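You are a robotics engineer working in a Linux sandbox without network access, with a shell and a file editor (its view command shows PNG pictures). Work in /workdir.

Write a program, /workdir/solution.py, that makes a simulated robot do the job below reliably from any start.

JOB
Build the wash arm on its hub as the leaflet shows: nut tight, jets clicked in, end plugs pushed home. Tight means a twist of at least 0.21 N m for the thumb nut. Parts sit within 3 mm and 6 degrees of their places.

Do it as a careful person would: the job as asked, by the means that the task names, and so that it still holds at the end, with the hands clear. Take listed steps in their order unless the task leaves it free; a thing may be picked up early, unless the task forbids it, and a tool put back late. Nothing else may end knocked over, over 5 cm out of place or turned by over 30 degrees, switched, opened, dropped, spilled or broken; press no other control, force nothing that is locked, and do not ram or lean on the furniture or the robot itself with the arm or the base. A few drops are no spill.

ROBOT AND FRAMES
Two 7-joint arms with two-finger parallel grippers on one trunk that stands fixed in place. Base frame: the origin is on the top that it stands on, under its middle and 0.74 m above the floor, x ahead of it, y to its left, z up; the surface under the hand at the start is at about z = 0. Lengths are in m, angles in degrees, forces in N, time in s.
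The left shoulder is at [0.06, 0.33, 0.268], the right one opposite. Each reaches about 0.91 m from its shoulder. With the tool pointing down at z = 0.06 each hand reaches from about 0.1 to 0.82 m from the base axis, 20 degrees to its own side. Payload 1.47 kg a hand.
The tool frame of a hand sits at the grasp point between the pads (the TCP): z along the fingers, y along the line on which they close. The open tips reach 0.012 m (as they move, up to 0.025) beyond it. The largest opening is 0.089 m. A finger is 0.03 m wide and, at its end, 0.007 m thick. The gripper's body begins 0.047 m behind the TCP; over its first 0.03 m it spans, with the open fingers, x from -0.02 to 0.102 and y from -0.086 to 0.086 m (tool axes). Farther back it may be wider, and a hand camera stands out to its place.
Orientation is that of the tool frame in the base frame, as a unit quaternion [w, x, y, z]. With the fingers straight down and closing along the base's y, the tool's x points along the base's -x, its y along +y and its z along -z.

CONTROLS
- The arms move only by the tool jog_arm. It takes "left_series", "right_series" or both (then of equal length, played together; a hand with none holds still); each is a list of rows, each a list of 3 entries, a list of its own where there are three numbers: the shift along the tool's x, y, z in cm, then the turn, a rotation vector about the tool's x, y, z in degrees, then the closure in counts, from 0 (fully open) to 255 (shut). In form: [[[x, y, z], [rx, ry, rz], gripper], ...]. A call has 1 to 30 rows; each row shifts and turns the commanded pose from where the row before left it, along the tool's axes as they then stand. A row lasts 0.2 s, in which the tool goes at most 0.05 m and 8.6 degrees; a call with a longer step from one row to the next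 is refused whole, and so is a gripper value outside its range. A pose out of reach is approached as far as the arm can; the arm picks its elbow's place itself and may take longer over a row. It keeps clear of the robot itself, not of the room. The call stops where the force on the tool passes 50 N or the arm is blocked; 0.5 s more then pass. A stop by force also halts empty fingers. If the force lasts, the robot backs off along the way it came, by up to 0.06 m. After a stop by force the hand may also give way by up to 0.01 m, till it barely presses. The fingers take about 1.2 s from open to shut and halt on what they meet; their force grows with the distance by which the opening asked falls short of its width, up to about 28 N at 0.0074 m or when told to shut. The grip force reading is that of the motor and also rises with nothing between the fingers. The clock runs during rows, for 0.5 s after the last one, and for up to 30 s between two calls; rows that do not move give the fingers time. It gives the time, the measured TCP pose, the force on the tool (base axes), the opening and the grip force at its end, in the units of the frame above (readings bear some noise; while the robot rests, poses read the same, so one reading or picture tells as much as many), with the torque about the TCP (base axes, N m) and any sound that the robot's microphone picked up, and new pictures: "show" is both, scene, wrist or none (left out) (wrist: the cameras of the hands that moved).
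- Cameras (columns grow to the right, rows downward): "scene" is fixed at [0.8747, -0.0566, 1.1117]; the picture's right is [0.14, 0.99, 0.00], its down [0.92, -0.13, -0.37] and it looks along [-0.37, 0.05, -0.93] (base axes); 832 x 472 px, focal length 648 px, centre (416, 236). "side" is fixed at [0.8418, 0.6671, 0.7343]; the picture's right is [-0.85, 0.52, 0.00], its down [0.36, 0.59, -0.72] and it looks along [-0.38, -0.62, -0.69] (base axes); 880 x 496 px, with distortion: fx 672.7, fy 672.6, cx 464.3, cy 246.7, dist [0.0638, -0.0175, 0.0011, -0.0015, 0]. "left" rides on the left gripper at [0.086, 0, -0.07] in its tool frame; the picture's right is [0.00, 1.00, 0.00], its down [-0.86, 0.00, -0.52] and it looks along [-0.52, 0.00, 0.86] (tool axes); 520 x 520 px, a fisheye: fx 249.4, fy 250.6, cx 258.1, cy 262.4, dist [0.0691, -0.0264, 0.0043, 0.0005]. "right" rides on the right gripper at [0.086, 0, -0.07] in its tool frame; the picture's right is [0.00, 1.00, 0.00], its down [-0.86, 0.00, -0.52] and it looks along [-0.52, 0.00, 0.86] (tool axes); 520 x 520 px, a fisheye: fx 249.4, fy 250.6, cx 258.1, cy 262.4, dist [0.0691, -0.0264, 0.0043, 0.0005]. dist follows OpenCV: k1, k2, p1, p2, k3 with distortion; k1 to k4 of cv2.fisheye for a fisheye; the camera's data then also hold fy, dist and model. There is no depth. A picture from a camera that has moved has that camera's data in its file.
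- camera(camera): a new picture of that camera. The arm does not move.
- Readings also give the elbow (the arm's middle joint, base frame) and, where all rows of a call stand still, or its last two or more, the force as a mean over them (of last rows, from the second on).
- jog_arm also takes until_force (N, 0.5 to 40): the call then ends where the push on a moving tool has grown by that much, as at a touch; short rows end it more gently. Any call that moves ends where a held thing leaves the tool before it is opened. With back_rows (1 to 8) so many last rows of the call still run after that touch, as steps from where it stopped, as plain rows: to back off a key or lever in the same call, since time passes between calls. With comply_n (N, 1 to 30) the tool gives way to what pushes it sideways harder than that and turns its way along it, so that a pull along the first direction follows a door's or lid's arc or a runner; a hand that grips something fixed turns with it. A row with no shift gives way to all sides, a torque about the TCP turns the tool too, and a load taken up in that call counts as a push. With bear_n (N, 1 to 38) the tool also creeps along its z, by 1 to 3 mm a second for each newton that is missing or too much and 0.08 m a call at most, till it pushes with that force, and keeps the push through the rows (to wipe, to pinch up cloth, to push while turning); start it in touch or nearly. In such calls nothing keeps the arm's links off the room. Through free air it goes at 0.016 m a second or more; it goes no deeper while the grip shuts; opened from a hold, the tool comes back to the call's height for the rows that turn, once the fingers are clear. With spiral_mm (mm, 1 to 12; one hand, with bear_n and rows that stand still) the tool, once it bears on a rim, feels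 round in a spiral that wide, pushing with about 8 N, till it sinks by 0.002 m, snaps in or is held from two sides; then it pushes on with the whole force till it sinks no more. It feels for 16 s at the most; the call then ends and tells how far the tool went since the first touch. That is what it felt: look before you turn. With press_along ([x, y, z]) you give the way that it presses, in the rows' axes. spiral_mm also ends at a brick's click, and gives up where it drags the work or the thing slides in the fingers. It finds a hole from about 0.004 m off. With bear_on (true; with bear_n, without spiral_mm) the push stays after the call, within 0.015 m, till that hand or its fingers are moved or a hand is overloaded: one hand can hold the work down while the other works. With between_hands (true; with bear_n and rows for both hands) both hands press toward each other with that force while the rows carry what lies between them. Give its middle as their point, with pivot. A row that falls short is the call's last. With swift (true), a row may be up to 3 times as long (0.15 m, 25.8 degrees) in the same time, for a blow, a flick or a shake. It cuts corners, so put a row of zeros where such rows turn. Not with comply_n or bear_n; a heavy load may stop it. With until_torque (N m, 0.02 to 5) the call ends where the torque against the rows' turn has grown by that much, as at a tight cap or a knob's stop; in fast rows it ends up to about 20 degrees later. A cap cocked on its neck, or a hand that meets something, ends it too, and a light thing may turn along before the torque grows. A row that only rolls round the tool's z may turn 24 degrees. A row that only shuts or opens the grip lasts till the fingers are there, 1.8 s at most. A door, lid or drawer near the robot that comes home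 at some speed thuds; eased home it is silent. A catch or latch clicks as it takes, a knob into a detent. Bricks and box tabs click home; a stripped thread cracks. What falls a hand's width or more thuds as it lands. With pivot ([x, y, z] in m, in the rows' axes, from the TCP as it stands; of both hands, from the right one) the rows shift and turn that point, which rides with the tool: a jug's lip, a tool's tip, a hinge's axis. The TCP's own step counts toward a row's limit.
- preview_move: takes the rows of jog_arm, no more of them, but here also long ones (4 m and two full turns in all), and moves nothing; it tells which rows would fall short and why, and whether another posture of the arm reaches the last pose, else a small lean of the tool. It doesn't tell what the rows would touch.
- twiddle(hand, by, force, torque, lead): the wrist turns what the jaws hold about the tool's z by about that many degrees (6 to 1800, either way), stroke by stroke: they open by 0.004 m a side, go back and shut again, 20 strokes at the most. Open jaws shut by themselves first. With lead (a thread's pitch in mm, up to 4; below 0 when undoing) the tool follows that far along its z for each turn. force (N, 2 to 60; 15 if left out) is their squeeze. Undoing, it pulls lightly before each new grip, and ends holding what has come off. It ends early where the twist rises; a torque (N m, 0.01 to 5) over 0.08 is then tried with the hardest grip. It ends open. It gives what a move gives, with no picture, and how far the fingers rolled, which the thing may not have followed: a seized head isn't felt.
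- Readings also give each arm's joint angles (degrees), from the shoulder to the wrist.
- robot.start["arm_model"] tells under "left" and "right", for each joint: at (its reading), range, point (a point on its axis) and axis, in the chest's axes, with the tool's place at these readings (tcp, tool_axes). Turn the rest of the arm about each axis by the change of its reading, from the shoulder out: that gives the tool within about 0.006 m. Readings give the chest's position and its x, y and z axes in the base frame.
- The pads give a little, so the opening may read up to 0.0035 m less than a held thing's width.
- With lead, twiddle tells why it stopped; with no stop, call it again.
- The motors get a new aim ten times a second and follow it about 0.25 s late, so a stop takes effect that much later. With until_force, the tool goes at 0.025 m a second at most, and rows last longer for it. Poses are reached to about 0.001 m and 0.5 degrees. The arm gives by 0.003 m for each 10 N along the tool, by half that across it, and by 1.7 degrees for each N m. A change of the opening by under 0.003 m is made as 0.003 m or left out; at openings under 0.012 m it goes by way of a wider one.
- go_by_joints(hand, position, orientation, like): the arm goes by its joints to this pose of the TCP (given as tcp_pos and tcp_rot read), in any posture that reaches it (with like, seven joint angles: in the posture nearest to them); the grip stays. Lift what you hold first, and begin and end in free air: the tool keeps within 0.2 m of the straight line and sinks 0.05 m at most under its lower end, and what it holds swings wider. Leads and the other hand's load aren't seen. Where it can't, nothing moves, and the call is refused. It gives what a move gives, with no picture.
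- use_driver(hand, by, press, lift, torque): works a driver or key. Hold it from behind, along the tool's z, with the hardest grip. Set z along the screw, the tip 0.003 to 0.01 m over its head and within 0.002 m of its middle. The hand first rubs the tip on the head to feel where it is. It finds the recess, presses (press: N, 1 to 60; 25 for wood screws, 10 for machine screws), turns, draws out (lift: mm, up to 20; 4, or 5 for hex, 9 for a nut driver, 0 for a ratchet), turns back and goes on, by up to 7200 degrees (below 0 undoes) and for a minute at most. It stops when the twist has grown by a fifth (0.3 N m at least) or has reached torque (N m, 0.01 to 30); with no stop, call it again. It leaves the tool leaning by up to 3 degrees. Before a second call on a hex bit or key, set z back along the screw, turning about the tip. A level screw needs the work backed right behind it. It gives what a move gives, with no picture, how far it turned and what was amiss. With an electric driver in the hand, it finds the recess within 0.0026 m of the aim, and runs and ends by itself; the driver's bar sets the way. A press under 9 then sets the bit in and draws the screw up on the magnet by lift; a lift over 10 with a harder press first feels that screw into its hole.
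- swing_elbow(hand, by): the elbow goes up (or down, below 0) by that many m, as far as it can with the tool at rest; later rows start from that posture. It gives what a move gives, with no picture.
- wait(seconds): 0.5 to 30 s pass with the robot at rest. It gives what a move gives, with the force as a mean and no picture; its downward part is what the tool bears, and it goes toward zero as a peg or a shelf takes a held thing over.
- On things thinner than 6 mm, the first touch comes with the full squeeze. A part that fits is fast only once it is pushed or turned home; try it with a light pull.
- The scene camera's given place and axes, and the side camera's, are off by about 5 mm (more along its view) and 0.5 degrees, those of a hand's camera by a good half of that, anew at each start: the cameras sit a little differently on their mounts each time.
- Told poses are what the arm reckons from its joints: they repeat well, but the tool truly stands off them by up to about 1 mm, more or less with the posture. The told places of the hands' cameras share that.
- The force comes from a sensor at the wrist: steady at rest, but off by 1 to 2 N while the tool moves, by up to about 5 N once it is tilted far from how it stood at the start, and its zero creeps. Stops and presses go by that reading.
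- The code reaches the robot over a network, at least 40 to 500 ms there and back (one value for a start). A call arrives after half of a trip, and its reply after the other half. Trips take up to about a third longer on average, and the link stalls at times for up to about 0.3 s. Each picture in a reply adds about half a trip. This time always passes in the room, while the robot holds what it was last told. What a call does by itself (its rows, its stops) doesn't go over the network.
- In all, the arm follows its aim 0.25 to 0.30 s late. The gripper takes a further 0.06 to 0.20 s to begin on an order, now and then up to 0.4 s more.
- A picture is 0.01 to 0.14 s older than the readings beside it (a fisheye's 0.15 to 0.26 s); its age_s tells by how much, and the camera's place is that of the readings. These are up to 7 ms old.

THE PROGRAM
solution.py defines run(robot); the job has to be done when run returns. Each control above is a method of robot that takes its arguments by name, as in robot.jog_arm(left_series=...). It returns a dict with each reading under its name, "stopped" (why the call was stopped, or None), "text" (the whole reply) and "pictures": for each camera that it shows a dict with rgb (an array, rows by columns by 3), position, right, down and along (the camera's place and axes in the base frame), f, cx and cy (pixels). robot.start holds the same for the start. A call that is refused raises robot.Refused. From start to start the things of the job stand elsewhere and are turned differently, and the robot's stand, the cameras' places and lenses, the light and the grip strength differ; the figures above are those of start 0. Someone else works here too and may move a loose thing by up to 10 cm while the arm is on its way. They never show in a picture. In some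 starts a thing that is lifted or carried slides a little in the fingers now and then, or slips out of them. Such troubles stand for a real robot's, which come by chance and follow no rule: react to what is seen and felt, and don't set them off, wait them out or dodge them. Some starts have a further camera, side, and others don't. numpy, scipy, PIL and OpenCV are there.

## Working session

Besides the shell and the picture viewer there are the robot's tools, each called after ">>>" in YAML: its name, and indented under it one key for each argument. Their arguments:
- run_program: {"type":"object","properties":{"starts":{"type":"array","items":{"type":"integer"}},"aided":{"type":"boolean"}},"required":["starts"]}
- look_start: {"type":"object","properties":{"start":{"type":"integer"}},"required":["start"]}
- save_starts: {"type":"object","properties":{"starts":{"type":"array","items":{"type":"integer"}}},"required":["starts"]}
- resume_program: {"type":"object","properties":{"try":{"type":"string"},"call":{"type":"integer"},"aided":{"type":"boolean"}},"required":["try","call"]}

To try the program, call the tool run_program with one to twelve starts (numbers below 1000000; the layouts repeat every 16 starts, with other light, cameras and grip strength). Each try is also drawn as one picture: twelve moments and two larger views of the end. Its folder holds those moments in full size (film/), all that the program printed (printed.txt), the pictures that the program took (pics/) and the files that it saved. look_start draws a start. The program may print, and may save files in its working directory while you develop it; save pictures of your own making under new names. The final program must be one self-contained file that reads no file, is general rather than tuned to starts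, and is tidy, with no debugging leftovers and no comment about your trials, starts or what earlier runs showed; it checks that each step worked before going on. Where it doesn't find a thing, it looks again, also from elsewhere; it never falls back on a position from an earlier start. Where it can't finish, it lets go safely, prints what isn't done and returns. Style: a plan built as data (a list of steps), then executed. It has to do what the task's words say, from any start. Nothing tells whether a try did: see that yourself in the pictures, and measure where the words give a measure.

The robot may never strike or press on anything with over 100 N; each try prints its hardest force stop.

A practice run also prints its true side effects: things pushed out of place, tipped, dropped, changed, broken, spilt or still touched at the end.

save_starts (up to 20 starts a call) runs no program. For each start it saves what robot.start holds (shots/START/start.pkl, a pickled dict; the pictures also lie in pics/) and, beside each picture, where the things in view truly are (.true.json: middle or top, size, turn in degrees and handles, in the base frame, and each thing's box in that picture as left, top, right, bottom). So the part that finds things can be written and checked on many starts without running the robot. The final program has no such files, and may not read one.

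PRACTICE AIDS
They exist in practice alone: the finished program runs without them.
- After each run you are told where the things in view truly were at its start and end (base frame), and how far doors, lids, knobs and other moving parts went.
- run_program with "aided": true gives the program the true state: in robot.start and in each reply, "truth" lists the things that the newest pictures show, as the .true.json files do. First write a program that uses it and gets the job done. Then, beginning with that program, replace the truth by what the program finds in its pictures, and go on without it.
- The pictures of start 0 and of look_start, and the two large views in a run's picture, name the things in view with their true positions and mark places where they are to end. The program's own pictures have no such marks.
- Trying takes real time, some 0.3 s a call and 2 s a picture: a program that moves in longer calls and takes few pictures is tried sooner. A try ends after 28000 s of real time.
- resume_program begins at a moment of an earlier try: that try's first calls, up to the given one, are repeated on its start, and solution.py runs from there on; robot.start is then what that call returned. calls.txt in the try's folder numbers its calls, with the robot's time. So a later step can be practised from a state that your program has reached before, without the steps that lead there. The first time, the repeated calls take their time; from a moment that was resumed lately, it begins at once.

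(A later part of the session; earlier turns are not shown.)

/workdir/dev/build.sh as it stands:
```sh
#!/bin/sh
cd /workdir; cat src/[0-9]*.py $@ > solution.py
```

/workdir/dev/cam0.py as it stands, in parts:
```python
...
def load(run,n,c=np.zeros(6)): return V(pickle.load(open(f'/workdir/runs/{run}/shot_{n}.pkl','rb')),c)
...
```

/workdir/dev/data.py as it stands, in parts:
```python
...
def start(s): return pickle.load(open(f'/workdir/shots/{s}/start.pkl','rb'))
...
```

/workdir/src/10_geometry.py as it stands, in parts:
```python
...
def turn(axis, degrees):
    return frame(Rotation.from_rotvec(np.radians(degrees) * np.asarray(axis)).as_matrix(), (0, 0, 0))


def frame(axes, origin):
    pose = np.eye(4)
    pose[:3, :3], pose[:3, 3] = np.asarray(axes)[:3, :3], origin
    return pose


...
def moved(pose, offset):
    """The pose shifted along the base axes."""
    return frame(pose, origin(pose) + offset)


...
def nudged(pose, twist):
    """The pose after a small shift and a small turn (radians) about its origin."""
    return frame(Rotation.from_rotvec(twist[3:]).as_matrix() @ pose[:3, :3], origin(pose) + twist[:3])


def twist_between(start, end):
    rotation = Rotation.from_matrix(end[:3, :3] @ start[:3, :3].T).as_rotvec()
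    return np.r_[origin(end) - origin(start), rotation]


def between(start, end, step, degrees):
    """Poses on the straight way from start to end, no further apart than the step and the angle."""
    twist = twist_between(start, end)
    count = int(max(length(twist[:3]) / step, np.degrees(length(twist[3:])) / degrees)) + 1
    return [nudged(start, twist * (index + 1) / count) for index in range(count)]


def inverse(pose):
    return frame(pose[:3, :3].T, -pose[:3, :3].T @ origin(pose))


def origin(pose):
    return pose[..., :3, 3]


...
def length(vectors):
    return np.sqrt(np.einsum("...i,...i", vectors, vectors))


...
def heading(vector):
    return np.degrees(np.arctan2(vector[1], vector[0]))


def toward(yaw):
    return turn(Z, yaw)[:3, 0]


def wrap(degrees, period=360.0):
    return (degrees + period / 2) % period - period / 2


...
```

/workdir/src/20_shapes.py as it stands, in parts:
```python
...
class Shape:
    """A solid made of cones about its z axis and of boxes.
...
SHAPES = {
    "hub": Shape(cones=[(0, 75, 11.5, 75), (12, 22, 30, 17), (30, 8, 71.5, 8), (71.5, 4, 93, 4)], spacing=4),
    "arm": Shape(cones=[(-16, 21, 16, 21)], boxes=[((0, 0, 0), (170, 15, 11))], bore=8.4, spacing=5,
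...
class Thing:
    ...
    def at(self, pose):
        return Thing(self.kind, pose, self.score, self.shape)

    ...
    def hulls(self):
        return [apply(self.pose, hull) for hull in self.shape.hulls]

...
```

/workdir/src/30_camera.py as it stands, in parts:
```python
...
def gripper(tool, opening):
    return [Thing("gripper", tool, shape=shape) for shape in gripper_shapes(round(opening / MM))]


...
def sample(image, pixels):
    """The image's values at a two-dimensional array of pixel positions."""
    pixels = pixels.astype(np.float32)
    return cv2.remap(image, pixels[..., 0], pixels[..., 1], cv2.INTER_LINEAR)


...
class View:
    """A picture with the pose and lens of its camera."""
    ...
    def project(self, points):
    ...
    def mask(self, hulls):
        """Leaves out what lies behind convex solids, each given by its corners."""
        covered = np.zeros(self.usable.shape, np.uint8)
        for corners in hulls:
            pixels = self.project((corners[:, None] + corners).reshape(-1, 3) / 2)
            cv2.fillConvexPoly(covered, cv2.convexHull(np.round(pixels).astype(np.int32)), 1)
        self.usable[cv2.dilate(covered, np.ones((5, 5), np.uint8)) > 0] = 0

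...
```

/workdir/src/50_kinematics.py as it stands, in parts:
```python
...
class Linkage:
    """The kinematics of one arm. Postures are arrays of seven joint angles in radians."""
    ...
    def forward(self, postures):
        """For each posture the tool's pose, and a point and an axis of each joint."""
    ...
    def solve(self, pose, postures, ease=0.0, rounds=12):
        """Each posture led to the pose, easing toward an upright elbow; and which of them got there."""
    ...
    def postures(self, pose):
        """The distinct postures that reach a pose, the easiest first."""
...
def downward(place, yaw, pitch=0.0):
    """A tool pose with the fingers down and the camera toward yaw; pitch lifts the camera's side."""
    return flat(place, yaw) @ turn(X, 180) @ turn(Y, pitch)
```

View /workdir/tmp/a.png

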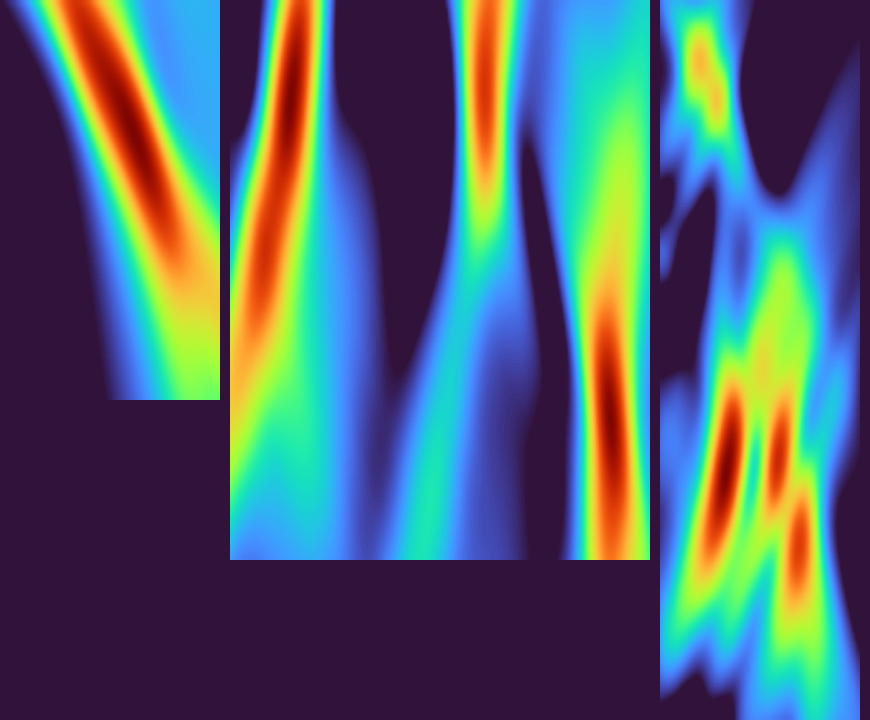

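```bash
cd /workdir && python3 - <<'E'
s=open('src/20_shapes.py').read()
s=s.replace("Shape(cones=[(0, 75, 11.5, 75), (12, 22, 30, 17), (30, 8, 71.5, 8), (71.5, 4, 93, 4)], spacing=4)","Shape(cones=[(0, 74.8, 10.2, 74.7), (12, 24, 30, 17.7), (30, 8, 70.5, 8), (70.5, 8, 72, 6.8),\n                        (72, 4, 93, 3.9)], spacing=3)")
open('src/20_shapes.py','w').write(s)
E
cat > src/60_hand.py <<'E'
# ---------------------------------------------------------------- moving a hand

class Setback(Exception):
    """Something did not go as planned; looking again and trying anew may mend it."""


class Hand:
    """One arm with its gripper and camera. Both hands share the newest readings."""

    def __init__(self, robot, readings, side):
        self.robot, self.readings, self.side = robot, readings, side
        self.linkage = Linkage(robot.start, side)
        self.mount = NOMINAL_MOUNT
        self.closure = 0
        self.picture = robot.start["pictures"].get(side)
        self.load = None

    @property
    def pose(self):
        quaternion = np.roll(self.readings[self.side + "_tcp_rot"], -1)
        return frame(Rotation.from_quat(quaternion).as_matrix(), self.readings[self.side + "_tcp_pos"])

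    @property
    def posture(self):
        return np.radians(self.readings[self.side + "_joint angles"])

    @property
    def force(self):
        return np.array(self.readings[self.side + "_force"])

    @property
    def opening(self):
        return self.readings[self.side + "_grip_width"]

    def call(self, control, may_stop=False, **arguments):
        reply = getattr(self.robot, control)(**arguments)
        self.readings.update(reply)
        if self.load and self.opening < 5 * MM:
            kind, self.load = self.load.kind, None
            raise Setback(f"the {kind} slipped out of the fingers")
        if reply["stopped"] and not may_stop:
            raise Setback(reply["stopped"])
        return reply

    def rows(self, poses):
        steps = [inverse(start) @ end for start, end in zip([self.pose] + poses, poses)]
        return [[(100 * origin(step)).tolist(), Rotation.from_matrix(step[:3, :3]).as_rotvec(degrees=True).tolist(),
                 self.closure] for step in steps]

    def jog(self, poses, **options):
        rows = self.rows(poses)
        while len(rows) > 30:
            self.call("jog_arm", **{self.side + "_series": rows[:25]})
            rows = rows[25:]
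        return self.call("jog_arm", **{self.side + "_series": rows}, **options)

    def move(self, target, step=0.03, **options):
        return self.jog(between(self.pose, target, step, 8), **options)

    def settle(self, target):
        """Moves to the target and takes up what the arm stays short of it."""
        for _ in range(3):
            twist = twist_between(self.pose, target)
            if length(twist[:3]) > 0.25 * MM or length(twist[3:]) > 0.005:
                self.move(target, 0.015)

    def feel(self, target, force, step=4 * MM):
        """Moves gently toward the target and tells whether a push of that force stopped it."""
        step = max(step, length(origin(target) - origin(self.pose)) / 28)
        return bool(self.move(target, step, until_force=force, may_stop=True)["stopped"])

    def steady_force(self):
        self.jog([self.pose] * 2)
        return self.force

    def open_to(self, opening):
        self.load = None
        self.closure = int(np.clip(round(255 * (1 - opening / FULL_OPENING)), 0, 255))
        self.jog([self.pose])

    def go_by_joints(self, posture):
        pose = self.linkage.forward(posture[None])[0][0]
        self.call("go_by_joints", hand=self.side, position=origin(pose).tolist(), like=np.degrees(posture).tolist(),
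                  orientation=np.roll(Rotation.from_matrix(pose[:3, :3]).as_quat(), 1).tolist())

    def look(self, target):
        """Moves to the target and gives the view from there, without the gripper and its load."""
        self.picture = self.jog(between(self.pose, target, 0.03, 8) + [target] * 2, show="wrist")["pictures"][self.side]
        view = View(self.picture)
        axes = Rotation.from_matrix(view.pose[:3, :3] @ NOMINAL_MOUNT[:3, :3].T).as_matrix()
        tool = frame(axes, origin(self.pose))
        view.pose = tool @ self.mount
        view.mask(gripper(tool, self.opening)[0].hulls())
        if self.load:
            view.mask(self.load.at(tool @ self.load.pose).hulls())
        return view


E
cat > dev/x1.py <<'E'
def extra(r): return ' | '.join(l[:160] for l in r['text'].split('\n') if not l.startswith(('left','right','chest','clock')))
def run(robot):
    np.set_printoptions(precision=1,suppress=True,linewidth=170)
    rd=dict(robot.start); H={s:Hand(robot,rd,s) for s in('left','right')}
    def go(h,p,k=0):
        P=h.linkage.postures(p); t=rd['clock']; q0=h.posture
        try: h.go_by_joints(P[k])
        except Exception as e: print('REF',e); return
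        print(h.side,f"dt {rd['clock']-t:.1f} dq {np.degrees(abs(P[k]-q0).max()):.0f}",'want',np.degrees(P[k]),'diff',np.degrees(h.posture-P[k]),'err',twist_between(p,h.pose)*[1e3,1e3,1e3,57,57,57],extra(rd))
    def mv(h,p):
        q=h.linkage.solve(p,h.posture[None])[0][0]; t=rd['clock']; h.move(p); e=twist_between(p,h.pose)*[1e3,1e3,1e3,57,57,57]; t1=rd['clock']; h.settle(p)
        print(f"  jog {t1-t:.1f}+{rd['clock']-t1:.1f}",e,twist_between(p,h.pose)*[1e3,1e3,1e3,57,57,57],'dq',np.degrees(h.posture-q),'F',h.steady_force())
    L,R=H['left'],H['right']
    t=time.time(); c=time.process_time(); [L.linkage.postures(downward([.4,.5,.38],30)) for _ in range(20)]; print('ik',(time.time()-t)/20,(time.process_time()-c)/20)
    for h in(L,R): h.move(frame(h.pose,[*origin(h.pose)[:2],.38]))
    go(L,downward([.4,.5,.38],30)); go(R,downward([.4,-.5,.38],-30))
    go(L,downward([.55,.25,.15],20)); mv(L,downward([.6,.2,.07],20)); mv(L,downward([.6,.2,.17],20))
    p=downward([.53,-.05,.2],-110,85); go(L,p); mv(L,moved(p,[0.05,0,-.08])); mv(L,moved(p,[0.05,0,-.11])); mv(L,moved(p,[0.0505,0,-.11])); robot.camera(camera='side'); mv(L,p)
    go(L,downward([.55,.25,.2],150)); go(L,downward([.55,.25,.2],-150)); go(L,downward([.4,.5,.38],30))
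    go(R,downward([.425,-.25,.08],0)); go(R,downward([.425,.05,.08],0))
import time
E
dev/build.sh dev/x1.py
```

```text
(no output)
```

>>> run_program:
  starts: [0]
  aided: true

```text
start 0: the program ran to its end; ended at 74 s after 40 calls; force stops 0; side effects: none; picture: runs/010_start0/film.png
truly, at the start (base frame, m): wash arm hub middle [0.425, -0.094, 0.047], turned 121.0 degrees; bearing ring middle [0.461, 0.228, 0.023], turned -36.0 degrees; wash arm middle [0.529, -0.385, 0.025], turned 52.0 degrees; end plug middle [0.4, 0.195, 0.029], turned -90.0 degrees; end plug middle [0.4, 0.265, 0.029], turned 90.0 degrees; brass spacer middle [0.586, 0.138, 0.014], turned -51.0 degrees; blue jet middle [0.565, 0.23, 0.021], turned 90.0 degrees; blue jet middle [0.434, 0.133, 0.008], turned -117.0 degrees; red jet middle [0.565, 0.18, 0.021], turned 90.0 degrees; blue jet middle [0.568, 0.329, 0.008], turned 121.0 degrees; blue jet middle [0.611, 0.298, 0.008], turned -80.0 degrees; red jet middle [0.515, 0.18, 0.021], turned 90.0 degrees; thumb nut middle [0.46, 0.285, 0.027], turned 90.0 degrees; wash arm leaflet middle [0.181, -0.032, 0.133], turned 96.0 degrees; green drying board middle [0.48, 0.23, 0.013], turned 90.0 degrees; glass holder middle [0.26, 0.497, 0.035], turned 90.0 degrees
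truly, at the end (base frame, m): wash arm hub middle [0.425, -0.094, 0.047], turned 121.0 degrees; bearing ring middle [0.461, 0.228, 0.023], turned -36.0 degrees; wash arm middle [0.529, -0.385, 0.025], turned 52.0 degrees; end plug middle [0.4, 0.195, 0.029], turned -90.0 degrees; end plug middle [0.4, 0.265, 0.029], turned 90.0 degrees; brass spacer middle [0.586, 0.138, 0.014], turned -51.0 degrees; blue jet middle [0.565, 0.23, 0.021], turned 90.0 degrees; blue jet middle [0.434, 0.133, 0.008], turned -117.0 degrees; red jet middle [0.565, 0.18, 0.021], turned 90.0 degrees; blue jet middle [0.568, 0.329, 0.008], turned 121.0 degrees; blue jet middle [0.611, 0.298, 0.008], turned -80.0 degrees; red jet middle [0.515, 0.18, 0.021], turned 90.0 degrees; thumb nut middle [0.46, 0.285, 0.027], turned 90.0 degrees; green drying board middle [0.48, 0.23, 0.013], turned 90.0 degrees; wash arm leaflet middle [0.181, -0.032, 0.133], turned 96.0 degrees; blue saucer middle [0.38, 0.5, 0.018], turned 90.0 degrees
ik 0.008448457717895508 0.008439797500000002
left dt 3.7 dq 137 want [-26.5 -18.1  -0.  110.3  -0.   87.7   3.5] diff [ 1.5 -0.  -1.2 -0.  -0.4  0.1  0.4] err [ 0.3 -0.3 -0.2  0.   0.   0. ] 
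right dt 3.9 dq 144 want [-26.5 -18.1  -0.  110.3  -0.   87.7   3.5] diff [ 1.6 -0.1 -1.4  0.1 -0.4 -0.1  0.4] err [ 0.  -0.5  0.  -0.  -0.1 -0.1] 
left dt 2.5 dq 36 want [  9.7  10.2  -0.4 117.9   0.1  51.9  29.2] diff [-1.1 -0.1  1.1  0.1 -0.5  0.2  0.4] err [-0.8  1.  -0.2  0.2  0.2  0.1] 
  jog 2.5+3.9 [ 1.6 -0.3  1.8 -0.4 -0.3 -0.1] [ 0.5 -0.2  0.3 -0.4 -0.2 -0.1] dq [-0.  -0.2 -0.1  0.3  0.6 -0.5 -0.6] F [-0.1  0.1  0.1]
  jog 1.6+3.2 [ 0.1 -0.1 -0.4  0.1 -0.1  0. ] [-0.4  0.8 -0.2 -0.3  0.5  0.4] dq [-0.1  0.1 -0.1 -0.2  0.5  0.5 -0.1] F [ 0.1  0.2 -0.2]
left dt 4.4 dq 169 want [  13.1   38.7    2.5   96.6   81.9   88.8 -135.3] diff [-1.8  0.1  2.4  0.  -1.1 -1.   0.2] err [ 0.  -0.1  0.   0.   0.1 -0.1] 
  jog 1.7+1.0 [ 0.2  0.1  0.8 -0.   0.  -0.1] [-0.   0.1 -0.2  0.   0.1 -0.1] dq [-0.5  0.1  0.8  0.  -0.5 -0.4  0.2] F [-0.1  0.1  0.1]
  jog 1.0+3.2 [ 0.9  0.   0.6 -0.1 -0.2 -0.1] [-0.5 -0.1 -0.3  0.   0.2  0.3] dq [-0.2 -0.3  0.4  0.5 -0.  -0.4 -0. ] F [-0.2  0.1 -0.1]
  jog 1.0+3.2 [0.4 0.9 0.5 0.1 0.1 0.2] [-0.7  0.8  0.6  0.1  0.1  0.2] dq [-0.2 -0.4  0.1  0.6  0.1 -0.1 -0. ] F [-0.4  0.2 -0.1]
  jog 2.3+3.2 [-0.1  0.2  0.4 -0.2  0.   0.1] [ 0.1 -0.8 -0.1  0.1 -0.   0.3] dq [ 0.7 -0.3 -0.7  0.4  0.6 -0.1 -0.2] F [-0.3  0.5  0. ]
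left dt 6.8 dq 294 want [ 10.1   6.7  -0.8 113.7   0.1  59.6 159.2] diff [ 5.8 -0.1 -6.1 -0.1  0.8  0.3 -0.8] err [-0.1  0.   0.6  0.   0.1 -0.3] 
left dt 6.9 dq 299 want [   8.8    6.6    0.5  113.7   -0.1   59.6 -140.7] diff [-0.7 -0.   0.8  0.1 -0.  -0.1  0.1] err [ 0.  -0.7 -0.1 -0.1 -0.   0. ] 
left dt 3.9 dq 144 want [-26.5 -18.1  -0.  110.3  -0.   87.7   3.5] diff [ 3.1  0.1 -2.5 -0.1 -1.   0.1  1. ] err [0.2 0.5 0.2 0.1 0.1 0.2] 
right dt 2.2 dq 53 want [ 12.3  -2.7   0.1 147.8   0.   34.9  12.4] diff [-3.2 -0.2  3.2  0.2  0.4  0.  -0.3] err [0.  0.4 0.  0.  0.  0.1] 
right dt 1.7 dq 36 want [ 42.3  22.    4.1 114.3  -2.2  43.8  47.7] diff [-0.2  0.1  0.5  0.  -0.7 -0.   0.5] err [-1.4  1.7 -0.8 -0.2 -0.2  0.2]
```

```bash
cd /workdir
cat > dev/x2.py <<'E'
def run(robot):
    np.set_printoptions(precision=1,suppress=True,linewidth=200)
    rd=dict(robot.start); h=Hand(robot,rd,'left')
    for p in (downward([.55,0.05,.15],-20),downward([.53,-.05,.18],-110,85)):
        h.go_by_joints(h.linkage.postures(p)[0]); R=p[:3,:3]; cmd=np.zeros(3)
        def st(d,n=1,still=0):
            nonlocal cmd
            d=np.array(d,float); cmd=cmd+d
            h.call('jog_arm',left_series=[[(R.T@d/10/n).tolist(),[0,0,0],0]]*n+[[[0,0,0],[0,0,0],0]]*still)
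            return (origin(h.pose)-origin(p))/MM-cmd
        print('zero',np.array([st([0,0,0]) for _ in range(4)]).T)
        for a in (X,Y):
            print('axis',a); print(np.array([st(a*.3*sg) for sg in [1]*6+[-1]*10]).T)
        print('hops'); print(np.array([st(Z*4*sg,2) for sg in [1,-1]*6]).T)
        print('big'); print(np.array([st(v,4) for v in [Z*50,-Z*50,X*50,-X*50,-X*50,X*50,Y*50,-Y*50,Z*0,Z*0,Z*50,-Z*50,Z*0,Z*0]]).T)
E
dev/build.sh dev/x2.py
```

```text
(no output)
```

>>> run_program:
  starts: [0]
  aided: true

```text
start 0: the program ran to its end; ended at 161 s after 126 calls; force stops 0; side effects: none; picture: runs/011_start0/film.png
truly, at the start (base frame, m): wash arm hub middle [0.425, -0.094, 0.047], turned 121.0 degrees; bearing ring middle [0.461, 0.228, 0.023], turned -36.0 degrees; wash arm middle [0.529, -0.385, 0.025], turned 52.0 degrees; end plug middle [0.4, 0.195, 0.029], turned -90.0 degrees; end plug middle [0.4, 0.265, 0.029], turned 90.0 degrees; brass spacer middle [0.586, 0.138, 0.014], turned -51.0 degrees; blue jet middle [0.565, 0.23, 0.021], turned 90.0 degrees; blue jet middle [0.434, 0.133, 0.008], turned -117.0 degrees; red jet middle [0.565, 0.18, 0.021], turned 90.0 degrees; blue jet middle [0.568, 0.329, 0.008], turned 121.0 degrees; blue jet middle [0.611, 0.298, 0.008], turned -80.0 degrees; red jet middle [0.515, 0.18, 0.021], turned 90.0 degrees; thumb nut middle [0.46, 0.285, 0.027], turned 90.0 degrees; wash arm leaflet middle [0.181, -0.032, 0.133], turned 96.0 degrees; green drying board middle [0.48, 0.23, 0.013], turned 90.0 degrees; glass holder middle [0.26, 0.497, 0.035], turned 90.0 degrees
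truly, at the end (base frame, m): wash arm hub middle [0.425, -0.094, 0.047], turned 121.0 degrees; bearing ring middle [0.461, 0.228, 0.023], turned -36.0 degrees; wash arm middle [0.529, -0.385, 0.025], turned 52.0 degrees; end plug middle [0.4, 0.195, 0.029], turned -90.0 degrees; end plug middle [0.4, 0.265, 0.029], turned 90.0 degrees; brass spacer middle [0.586, 0.138, 0.014], turned -51.0 degrees; blue jet middle [0.565, 0.23, 0.021], turned 90.0 degrees; blue jet middle [0.434, 0.133, 0.008], turned -117.0 degrees; red jet middle [0.565, 0.18, 0.021], turned 90.0 degrees; blue jet middle [0.568, 0.329, 0.008], turned 121.0 degrees; blue jet middle [0.611, 0.298, 0.008], turned -80.0 degrees; red jet middle [0.515, 0.18, 0.021], turned 90.0 degrees; thumb nut middle [0.46, 0.285, 0.027], turned 90.0 degrees; wash arm leaflet middle [0.181, -0.032, 0.133], turned 96.0 degrees; green drying board middle [0.48, 0.23, 0.013], turned 90.0 degrees; yellow drying board middle [0.466, -0.351, 0.008], turned 100.0 degrees
zero [[0.2 0.2 0.2 0.2]
 [0.4 0.3 0.3 0.4]
 [0.2 0.1 0.1 0.1]]
axis [1. 0. 0.]
[[-0.1 -0.4  0.3 -0.  -0.3  0.5  0.1  0.5  0.8 -0.3 -0.   0.3  0.6 -0.3 -0.   0.3]
 [ 0.3  0.4  0.3  0.2  0.2  0.   0.3  0.4  0.4  0.5  0.5  0.5  0.5 -0.5 -0.4 -0.4]
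 [ 0.1  0.1  0.   0.   0.   0.2  0.1  0.1  0.1  0.   0.1  0.1  0.1 -0.2 -0.2 -0.2]]
axis [0. 1. 0.]
[[-0.2 -0.2 -0.2 -0.5 -0.5 -0.5 -0.5 -0.5 -0.4 -0.4 -0.4 -0.5 -0.5 -0.5 -0.5  0.4]
 [ 0.5  0.1 -0.2  0.5  0.1 -0.2  0.1  0.4 -0.5 -0.2  0.2 -0.5 -0.   0.2  0.5 -0.4]
 [-0.1  0.   0.  -0.2  0.   0.   0.   0.   0.  -0.1 -0.1 -0.2 -0.4 -0.3 -0.3 -0.2]]
hops
[[-0.   0.4  0.1  0.1  0.2  0.3  0.5  0.3  0.2  0.1 -0.3 -0.1]
 [ 0.1 -0.3 -0.2  0.   0.2  0.  -0.1 -0.2  0.1  0.   0.   0.2]
 [-0.3  0.2  0.4 -0.1  0.2  0.   0.   0.2  0.3  0.1  0.2 -0.2]]
big
[[ 0.1  0.1 -0.1 -0.5 -0.   0.2 -0.6  0.1 -0.   0.1 -0.6 -0.3 -0.3 -0.3]
 [ 0.2 -0.2  0.7  0.5 -0.3  0.   0.1 -0.1  0.4  0.4  0.5  0.4  0.5  0.5]
 [ 0.6  0.1 -0.3 -0.2  0.3  0.1  0.5 -0.2 -0.2 -0.2  0.3  0.2  0.4  0.3]]
zero [[0.2 0.2 0.2 0.2]
 [0.  0.  0.  0. ]
 [0.5 0.5 0.5 0.5]]
axis [1. 0. 0.]
[[-0.1 -0.4  0.1 -0.2 -0.5  0.3  0.6 -0.   0.2  0.5 -0.2  0.2  0.5 -0.5 -0.1  0.2]
 [ 0.   0.  -0.2 -0.2 -0.3 -0.5 -0.5 -0.3 -0.3 -0.3 -0.4 -0.4 -0.4 -0.1 -0.1 -0.1]
 [ 0.5  0.5  0.3  0.4  0.4  0.2  0.4  0.3  0.2  0.2  0.3  0.2  0.2  0.4  0.4  0.4]]
axis [0. 1. 0.]
[[ 0.2  0.4  0.3  0.3  0.6  0.5  0.5  0.4  0.5  0.5  0.5  0.1  0.2  0.2  0.1  0.2]
 [-0.4  0.4 -0.1 -0.4  0.3 -0.1  0.2 -0.3  0.   0.3  0.6 -0.4  0.1  0.4 -0.3  0.2]
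 [ 0.4  0.2  0.3  0.3  0.   0.1  0.1  0.4  0.3  0.3  0.3  0.2  0.1  0.1  0.4  0.3]]
hops
[[ 0.   0.2  0.1  0.   0.1  0.   0.1  0.2  0.3  0.2  0.2  0.2]
 [ 0.1 -0.2 -0.1 -0.2 -0.2 -0.1 -0.2 -0.2 -0.1 -0.1 -0.1 -0.1]
 [-0.3 -0.1 -0.1 -0.6  0.2 -0.4 -0.4  0.1 -0.2 -0.1  0.6 -0.3]]
big
[[ 0.  -0.2 -0.7 -0.1 -0.   0.4  0.2 -0.1 -0.1 -0.1 -0.2 -0.3 -0.5 -0.5]
 [ 0.1  0.2  0.7 -0.3 -0.5  0.1 -0.1 -0.2  0.2  0.2  0.1 -0.3 -0.1 -0.2]
 [ 0.  -0.1 -0.4  0.4 -0.1 -0.6  0.1  0.3  0.4  0.4  0.4  0.1  0.   0. ]]
```

```bash
cd /workdir && cat > dev/x2.py <<'E'
def run(robot):
    np.set_printoptions(precision=2,suppress=True,linewidth=200)
    rd=dict(robot.start); h=Hand(robot,rd,'left')
    p=downward([.55,0.03,.05],0)
    h.go_by_joints(h.linkage.postures(moved(p,.1*Z))[0]); R=p[:3,:3]; cmd=np.array([0,0,100.])
    G=np.dstack([*np.meshgrid(np.arange(-60,60,.5),np.arange(-60,60,.5)),np.zeros((240,240))])*MM+[.59,.03,0]
    ref=None; out=[]
    for d,n in [([0,0,-100],4)]+[([.3,0,0],1)]*5+[([-.3,0,0],1)]*5+[([0,.3,0],1)]*5+[([0,-.3,0],1)]*4:
        d=np.array(d,float); cmd=cmd+d
        r=h.call('jog_arm',left_series=[[(R.T@d/10/n).tolist(),[0,0,0],0]]*n+[[[0,0,0],[0,0,0],0]]*2,show='wrist')
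        v=View(r['pictures']['left']); told=v.eye.copy(); v.pose=p@NOMINAL_MOUNT
        im=sample(v.image,v.project(G)).mean(-1); im=im-cv2.GaussianBlur(im,(0,0),8)
        if ref is None: ref=im; t0=told; m0=origin(h.pose)
        W=cv2.findTransformECC(ref[30:-30,60:-10],im[30:-30,60:-10],np.eye(2,3,dtype=np.float32),cv2.MOTION_TRANSLATION)[1]
        out.append(np.r_[cmd[:2],(origin(h.pose)-m0)[:2]/MM,(told-t0)[:2]/MM,-W[:,2]*.5])
    print('cmd | tcp | told cam | image'); print(np.array(out))
E
dev/build.sh dev/x2.py
```

```text
(no output)
```

>>> run_program:
  starts: [0]
  aided: true

```text
start 0: the program ran to its end; ended at 37 s after 21 calls; force stops 0; side effects: none; picture: runs/012_start0/film.png
truly, at the start (base frame, m): wash arm hub middle [0.425, -0.094, 0.047], turned 121.0 degrees; bearing ring middle [0.461, 0.228, 0.023], turned -36.0 degrees; wash arm middle [0.529, -0.385, 0.025], turned 52.0 degrees; end plug middle [0.4, 0.195, 0.029], turned -90.0 degrees; end plug middle [0.4, 0.265, 0.029], turned 90.0 degrees; brass spacer middle [0.586, 0.138, 0.014], turned -51.0 degrees; blue jet middle [0.565, 0.23, 0.021], turned 90.0 degrees; blue jet middle [0.434, 0.133, 0.008], turned -117.0 degrees; red jet middle [0.565, 0.18, 0.021], turned 90.0 degrees; blue jet middle [0.568, 0.329, 0.008], turned 121.0 degrees; blue jet middle [0.611, 0.298, 0.008], turned -80.0 degrees; red jet middle [0.515, 0.18, 0.021], turned 90.0 degrees; thumb nut middle [0.46, 0.285, 0.027], turned 90.0 degrees; wash arm leaflet middle [0.181, -0.032, 0.133], turned 96.0 degrees; green drying board middle [0.48, 0.23, 0.013], turned 90.0 degrees; glass holder middle [0.26, 0.497, 0.035], turned 90.0 degrees
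truly, at the end (base frame, m): wash arm hub middle [0.425, -0.094, 0.047], turned 121.0 degrees; bearing ring middle [0.461, 0.228, 0.023], turned -36.0 degrees; wash arm middle [0.529, -0.385, 0.025], turned 52.0 degrees; end plug middle [0.4, 0.195, 0.029], turned -90.0 degrees; end plug middle [0.4, 0.265, 0.029], turned 90.0 degrees; brass spacer middle [0.586, 0.138, 0.014], turned -51.0 degrees; blue jet middle [0.565, 0.23, 0.021], turned 90.0 degrees; blue jet middle [0.434, 0.133, 0.008], turned -117.0 degrees; red jet middle [0.565, 0.18, 0.021], turned 90.0 degrees; blue jet middle [0.568, 0.329, 0.008], turned 121.0 degrees; blue jet middle [0.611, 0.298, 0.008], turned -80.0 degrees; red jet middle [0.515, 0.18, 0.021], turned 90.0 degrees; thumb nut middle [0.46, 0.285, 0.027], turned 90.0 degrees; green drying board middle [0.48, 0.23, 0.013], turned 90.0 degrees; wash arm leaflet middle [0.181, -0.032, 0.133], turned 96.0 degrees; yellow drying board middle [0.466, -0.351, 0.008], turned 100.0 degrees
cmd | tcp | told cam | image
[[ 0.    0.    0.    0.    0.    0.   -0.    0.  ]
 [ 0.3   0.    1.   -0.2   0.7  -0.2  -0.01 -0.07]
 [ 0.6   0.    1.1  -0.2   0.8  -0.1   0.94 -0.19]
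 [ 0.9   0.    1.1  -0.1   0.8  -0.1   0.96 -0.16]
 [ 1.2   0.    1.1  -0.2   0.8  -0.1   0.96 -0.19]
 [ 1.5   0.    2.1  -0.2   2.   -0.3   1.98 -0.26]
 [ 1.2   0.    2.1  -0.2   2.   -0.3   1.97 -0.27]
 [ 0.9   0.    1.1   0.1   0.9   0.    0.99 -0.11]
 [ 0.6   0.    1.1   0.1   1.    0.1   1.04 -0.09]
 [ 0.3   0.    1.1   0.1   0.9   0.    1.   -0.12]
 [-0.    0.    0.2   0.3   0.2   0.3   0.04  0.06]
 [-0.    0.3   0.3   0.3   0.2   0.3   0.08  0.08]
 [-0.    0.6   0.2   0.3   0.2   0.3   0.05  0.03]
 [-0.    0.9   0.2   1.    0.3   1.1   0.23  1.06]
 [-0.    1.2   0.2   1.    0.3   1.1   0.24  1.08]
 [-0.    1.5   0.2   1.    0.3   1.1   0.2   1.04]
 [-0.    1.2   0.2   1.    0.3   1.1   0.23  1.07]
 [-0.    0.9   0.2   1.    0.3   1.1   0.23  1.07]
 [-0.    0.6   0.2   1.    0.3   1.1   0.21  1.06]
 [-0.    0.3   0.1   0.2   0.2   0.2   0.1   0.05]]
```

```bash
cd /workdir
python3 - <<'E'
s=open('src/60_hand.py').read()
s=s.replace('''        self.load = None

    @property
    def pose''','''        self.load = None
        self.aim = self.pose

    @property
    def pose''')
s=s.replace('''        self.readings.update(reply)
''','''        self.readings.update(reply)
        self.aim = self.pose if reply["stopped"] or end is None else end
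''').replace("def call(self, control, may_stop=False, **arguments):","def call(self, control, end=None, may_stop=False, **arguments):")
a=s.index('    def rows'); b=s.index('    def go_by_joints')
s=s[:a]+'''    def rows(self, poses):
        steps = [inverse(start) @ end for start, end in zip([self.aim] + poses, poses)]
        return [[(100 * origin(step)).tolist(), Rotation.from_matrix(step[:3, :3]).as_rotvec(degrees=True).tolist(),
                 self.closure] for step in steps]

    def jog(self, poses, **options):
        if len(poses) > 30:
            self.jog(poses[:-30])
        return self.call("jog_arm", poses[-1], **{self.side + "_series": self.rows(poses[-30:])}, **options)

    def move(self, target, step=0.03, **options):
        return self.jog(between(self.aim, target, step, 8), **options)

    def trim(self):
        """In free air, brings the record of the commanded pose to within the arm's play of the true one."""
        play = np.repeat([0.55 * MM, 0.005], 3)
        self.aim = nudged(self.pose, np.clip(twist_between(self.pose, self.aim), -play, play))

    def feel(self, target, force, step=4 * MM):
        """Moves gently toward the target and tells whether a push of that force stopped it."""
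        step = max(step, length(origin(target) - origin(self.aim)) / 28)
        return bool(self.move(target, step, until_force=force, may_stop=True)["stopped"])

    def steady_force(self):
        self.jog([self.aim] * 2)
        return self.force

    def open_to(self, opening):
        self.load = None
        self.closure = int(np.clip(round(255 * (1 - opening / FULL_OPENING)), 0, 255))
        self.jog([self.aim])

'''+s[b:]
s=s.replace('self.call("go_by_joints", hand','self.call("go_by_joints", pose, hand').replace("self.jog(between(self.pose, target, 0.03, 8) + [target] * 2, show=\"wrist\")[\"pictures\"][self.side]","self.jog(between(self.aim, target, 0.03, 8) + [target] * 2, show=\"wrist\")[\"pictures\"][self.side]\n        self.trim()")
open('src/60_hand.py','w').write(s)
E
cat > dev/xlib.py <<'E'
import time
np.set_printoptions(precision=1,suppress=True,linewidth=200)
def extra(r): return ' | '.join(l[:90] for l in r['text'].split('\n') if not l.startswith(('left','right','chest','clock')))
def TR(robot,*names): return [t for t in robot.camera(camera='scene')['truth'] if t['name'] in names]
def show(robot,*names): print('   TRUE',[(t['name'],t['centre'],t.get('yaw'),t.get('tilt')) for t in TR(robot,*names)])
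def go(h,p):
    if origin(h.pose)[2]<.17: h.move(moved(h.aim,(.18-h.aim[2,3])*Z))
    h.go_by_joints(h.linkage.postures(frame(p,[*origin(p)[:2],max(.18,p[2,3])]))[0]); h.move(p); h.trim()
E
cat > dev/x3.py <<'E'
def run(robot):
    rd=dict(robot.start)
    if 'arm_model' not in rd: print('no arm model'); return
    L,R=Hand(robot,rd,'left'),Hand(robot,rd,'right')
    go(R,downward([.4,-.5,.38],-30)); go(L,downward([.4,.55,.38],30))
    A=TR(robot,'wash arm')[0]; plugs=TR(robot,'end plug'); print(A,plugs); c=np.array(A['centre']); yaw=wrap(A['yaw'],180)
    for pl,out in zip(plugs,(yaw+180,yaw)):
        L.open_to(.045); g=downward(np.array(pl['centre'])+.024*toward(pl['yaw'])+.0165*Z,pl['yaw'])
        if not len(L.linkage.postures(g)): g=g@turn(Z,180)
        go(L,moved(g,.03*Z)); L.feel(g,8); L.open_to(0); print('w',L.opening); L.move(moved(g,.03*Z),.01)
        rel=heading(g[:3,0])-pl['yaw']; u=toward(out); at=lambda r: downward(c+(r+.024)*u+.0165*Z,out+rel)
        go(L,at(.197)); f0=L.steady_force()
        for r in np.arange(.191,.165,-.002):
            L.move(at(r)); F=L.force-f0; print(f'{r:.3f} r={(origin(L.pose)-c)@u-.024:.4f} z={L.pose[2,3]:.4f} F={F@u:.1f}',F,extra(rd))
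            if F@u>5: break
        L.move(moved(L.aim,u*(F@u)/1500)); L.open_to(.045); L.move(moved(L.aim,.1*Z)); go(L,downward([.4,.45,.3],30)); show(robot,'wash arm','end plug','wash arm hub')
    A=TR(robot,'wash arm')[0]; c=np.array(A['centre']); yaw=wrap(A['yaw'],180); u=toward(yaw)
    for h,sg in((L,1),(R,-1)):
        h.open_to(0); go(h,downward(c+sg*.228*u+.014*Z,yaw)); h.f0=h.steady_force(); h.u=sg*u
    for h in(L,R): h.feel(moved(h.aim,-.03*h.u),3,1.5*MM); print('touch',(origin(h.pose)-c)@h.u,(h.force-h.f0)@h.u)
    for i in range(24):
        F=[(h.force-h.f0)@h.u for h in(L,R)]
        if max(F)>40: break
        T=[moved(h.aim,-h.u*(2.5-np.clip((f-np.mean(F))/1.5,-2.5,2.5))*MM) for h,f in zip((L,R),F)]
        r=robot.jog_arm(left_series=L.rows([T[0]]),right_series=R.rows([T[1]])); rd.update(r); L.aim,R.aim=T
        print([(round((origin(h.pose)-c)@h.u/MM,1).item(),round((origin(h.pose)-c)@np.cross(Z,h.u)/MM,1).item(),round(h.pose[2,3]/MM,1).item(),round((h.force-h.f0)@h.u,1).item()) for h in(L,R)],extra(r))
    for i in range(3):
        T=[moved(h.aim,h.u*(((h.force-h.f0)@h.u)/1500+.003*i)) for h in(L,R)]
        rd.update(robot.jog_arm(left_series=L.rows([T[0]]),right_series=R.rows([T[1]]))); L.aim,R.aim=T
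    go(R,downward([.4,-.5,.38],-30)); go(L,downward([.4,.55,.38],30)); show(robot,'wash arm','end plug','wash arm hub')
E
dev/build.sh dev/xlib.py dev/x3.py
```

```text
(no output)
```

>>> resume_program:
  try: "005_start4"
  call: 83
  aided: true

```text
start 4: the program ran to its end; ended at 395 s after 86 calls; force stops 0; side effects: none; picture: runs/013_start4/film.png
truly, at the start (base frame, m): wash arm hub middle [0.535, 0.021, 0.047], turned 169.0 degrees; bearing ring middle [0.46, 0.275, 0.023], turned 90.0 degrees; wash arm middle [0.498, -0.268, 0.026], turned 149.0 degrees; end plug middle [0.4, 0.295, 0.029], turned -90.0 degrees; end plug middle [0.4, 0.365, 0.029], turned 90.0 degrees; brass spacer middle [0.46, 0.33, 0.022], turned 90.0 degrees; blue jet middle [0.565, 0.33, 0.021], turned 90.0 degrees; blue jet middle [0.515, 0.33, 0.021], turned 90.0 degrees; red jet middle [0.565, 0.28, 0.021], turned 90.0 degrees; blue jet middle [0.515, 0.38, 0.021], turned 90.0 degrees; blue jet middle [0.526, 0.424, 0.008], turned -179.0 degrees; red jet middle [0.535, 0.227, 0.008], turned 50.0 degrees; thumb nut middle [0.46, 0.385, 0.027], turned 90.0 degrees; green drying board middle [0.48, 0.33, 0.013], turned 90.0 degrees; wash arm leaflet middle [0.183, -0.044, 0.133], turned 90.0 degrees; glass holder middle [0.26, 0.597, 0.035], turned 90.0 degrees
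truly, at the end (base frame, m): wash arm hub middle [0.533, 0.023, 0.047], turned 170.0 degrees; bearing ring middle [0.533, 0.023, 0.035], turned 140.0 degrees; wash arm middle [0.533, 0.023, 0.055], turned -140.0 degrees; end plug middle [0.379, -0.096, 0.011], turned -139.0 degrees; end plug middle [0.659, 0.129, 0.055], turned 40.0 degrees; brass spacer middle [0.534, 0.023, 0.076], turned 141.0 degrees; blue jet middle [0.565, 0.33, 0.021], turned 90.0 degrees; blue jet middle [0.515, 0.33, 0.021], turned 90.0 degrees; red jet middle [0.565, 0.28, 0.021], turned 90.0 degrees; blue jet middle [0.515, 0.38, 0.021], turned 90.0 degrees; blue jet middle [0.526, 0.424, 0.008], turned -179.0 degrees; red jet middle [0.535, 0.227, 0.008], turned 50.0 degrees; thumb nut middle [0.533, 0.023, 0.088], turned 117.0 degrees; blue saucer middle [0.38, 0.6, 0.018], turned 90.0 degrees; glass holder middle [0.26, 0.597, 0.035], turned 90.0 degrees; white serving board middle [0.285, 0.6, 0.005], turned 90.0 degrees
{'name': 'wash arm', 'centre': [0.534, 0.023, 0.055], 'size': [0.34, 0.042, 0.032], 'yaw': -140.0, 'tilt': 0, 'foot_top_z': [0.039, 0.071]} [{'name': 'end plug', 'centre': [0.4, 0.295, 0.029], 'size': [0.042, 0.03, 0.022], 'yaw': -90.0, 'tilt': 0, 'foot_top_z': [0.018, 0.04]}, {'name': 'end plug', 'centre': [0.4, 0.365, 0.029], 'size': [0.042, 0.03, 0.022], 'yaw': 90.0, 'tilt': 0, 'foot_top_z': [0.018, 0.04]}]
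w 0.03
0.191 r=0.1909 z=0.0719 F=0.4 [-0.4 -0.2  0. ] 
0.189 r=0.1906 z=0.0718 F=2.9 [-2.2 -1.9  0.2] 
0.187 r=0.1905 z=0.0720 F=6.3 [-4.9 -4.   0.6] 
   TRUE [('wash arm hub', [0.534, 0.023, 0.047], 169.0, 0), ('wash arm', [0.534, 0.023, 0.055], -140.0, 0), ('end plug', [0.379, -0.096, 0.011], -139.0, 0), ('end plug', [0.4, 0.365, 0.029], 90.0, 0)]
w 0.03
0.191 r=0.1913 z=0.0719 F=0.1 [0.1 0.1 0. ] 
0.189 r=0.1898 z=0.0724 F=0.5 [ 0.5  0.2 -0.2] 
0.187 r=0.1884 z=0.0721 F=2.8 [ 2.2  1.8 -0.5] 
0.185 r=0.1872 z=0.0722 F=3.8 [ 3.   2.3 -0.8] 
0.183 r=0.1865 z=0.0726 F=5.2 [ 4.1  3.2 -1.1] 
   TRUE [('wash arm hub', [0.534, 0.023, 0.047], 169.0, 0), ('wash arm', [0.534, 0.022, 0.055], -140.0, 0), ('end plug', [0.379, -0.096, 0.011], -139.0, 0), ('end plug', [0.677, 0.143, 0.055], 40.0, 0)]
touch 0.22316934300239497 0.4869283768103092
touch 0.19788259584562168 0.34604517152975744
[(223.1, 0.3, 70.1, 2.7), (195.5, -0.1, 68.9, 0.5)] 
[(222.6, 1.3, 70.5, 4.9), (192.2, 0.6, 68.5, 0.5)] 
[(222.1, 1.5, 70.5, 5.3), (188.1, 0.1, 69.2, 0.2)] 
[(221.9, 1.7, 70.5, 5.7), (184.6, 0.2, 68.6, 0.8)] 
[(221.6, 1.6, 71.6, 6.7), (184.3, 0.4, 67.4, 8.8)] 
[(220.1, 2.1, 72.4, 8.7), (183.9, 0.1, 66.4, 10.9)] 
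[(218.9, 2.8, 73.6, 10.6), (184.2, 0.8, 65.6, 15.2)] 
[(215.3, 2.8, 73.5, 10.7), (184.2, 0.9, 65.6, 16.6)] 
[(210.8, 2.1, 73.8, 11.0), (184.2, 0.4, 65.3, 17.9)] 
[(205.5, 2.4, 73.8, 10.6), (184.2, 0.4, 65.3, 17.8)] 
[(201.3, 2.2, 73.7, 11.0), (184.2, 0.3, 65.3, 18.0)] 
[(201.1, 3.3, 74.6, 16.4), (184.2, 1.1, 65.0, 18.3)] 
[(200.8, 3.9, 75.2, 19.9), (184.2, 1.6, 64.6, 23.0)] 
[(200.7, 4.4, 75.7, 23.7), (184.1, 1.9, 64.4, 25.0)] 
[(200.4, 5.6, 76.5, 28.6), (183.9, 2.8, 63.8, 29.0)] 
[(200.3, 5.7, 77.0, 30.2), (183.9, 2.8, 63.4, 35.8)] 
[(200.2, 7.2, 77.3, 36.1), (183.9, 3.2, 63.3, 35.5)] 
[(200.2, 8.2, 77.7, 39.2), (184.0, 3.3, 63.1, 41.2)] 
   TRUE [('wash arm hub', [0.533, 0.023, 0.047], 170.0, 0), ('wash arm', [0.533, 0.023, 0.055], -140.0, 0), ('end plug', [0.379, -0.096, 0.011], -139.0, 0), ('end plug', [0.659, 0.129, 0.055], 40.0, 0)]
```

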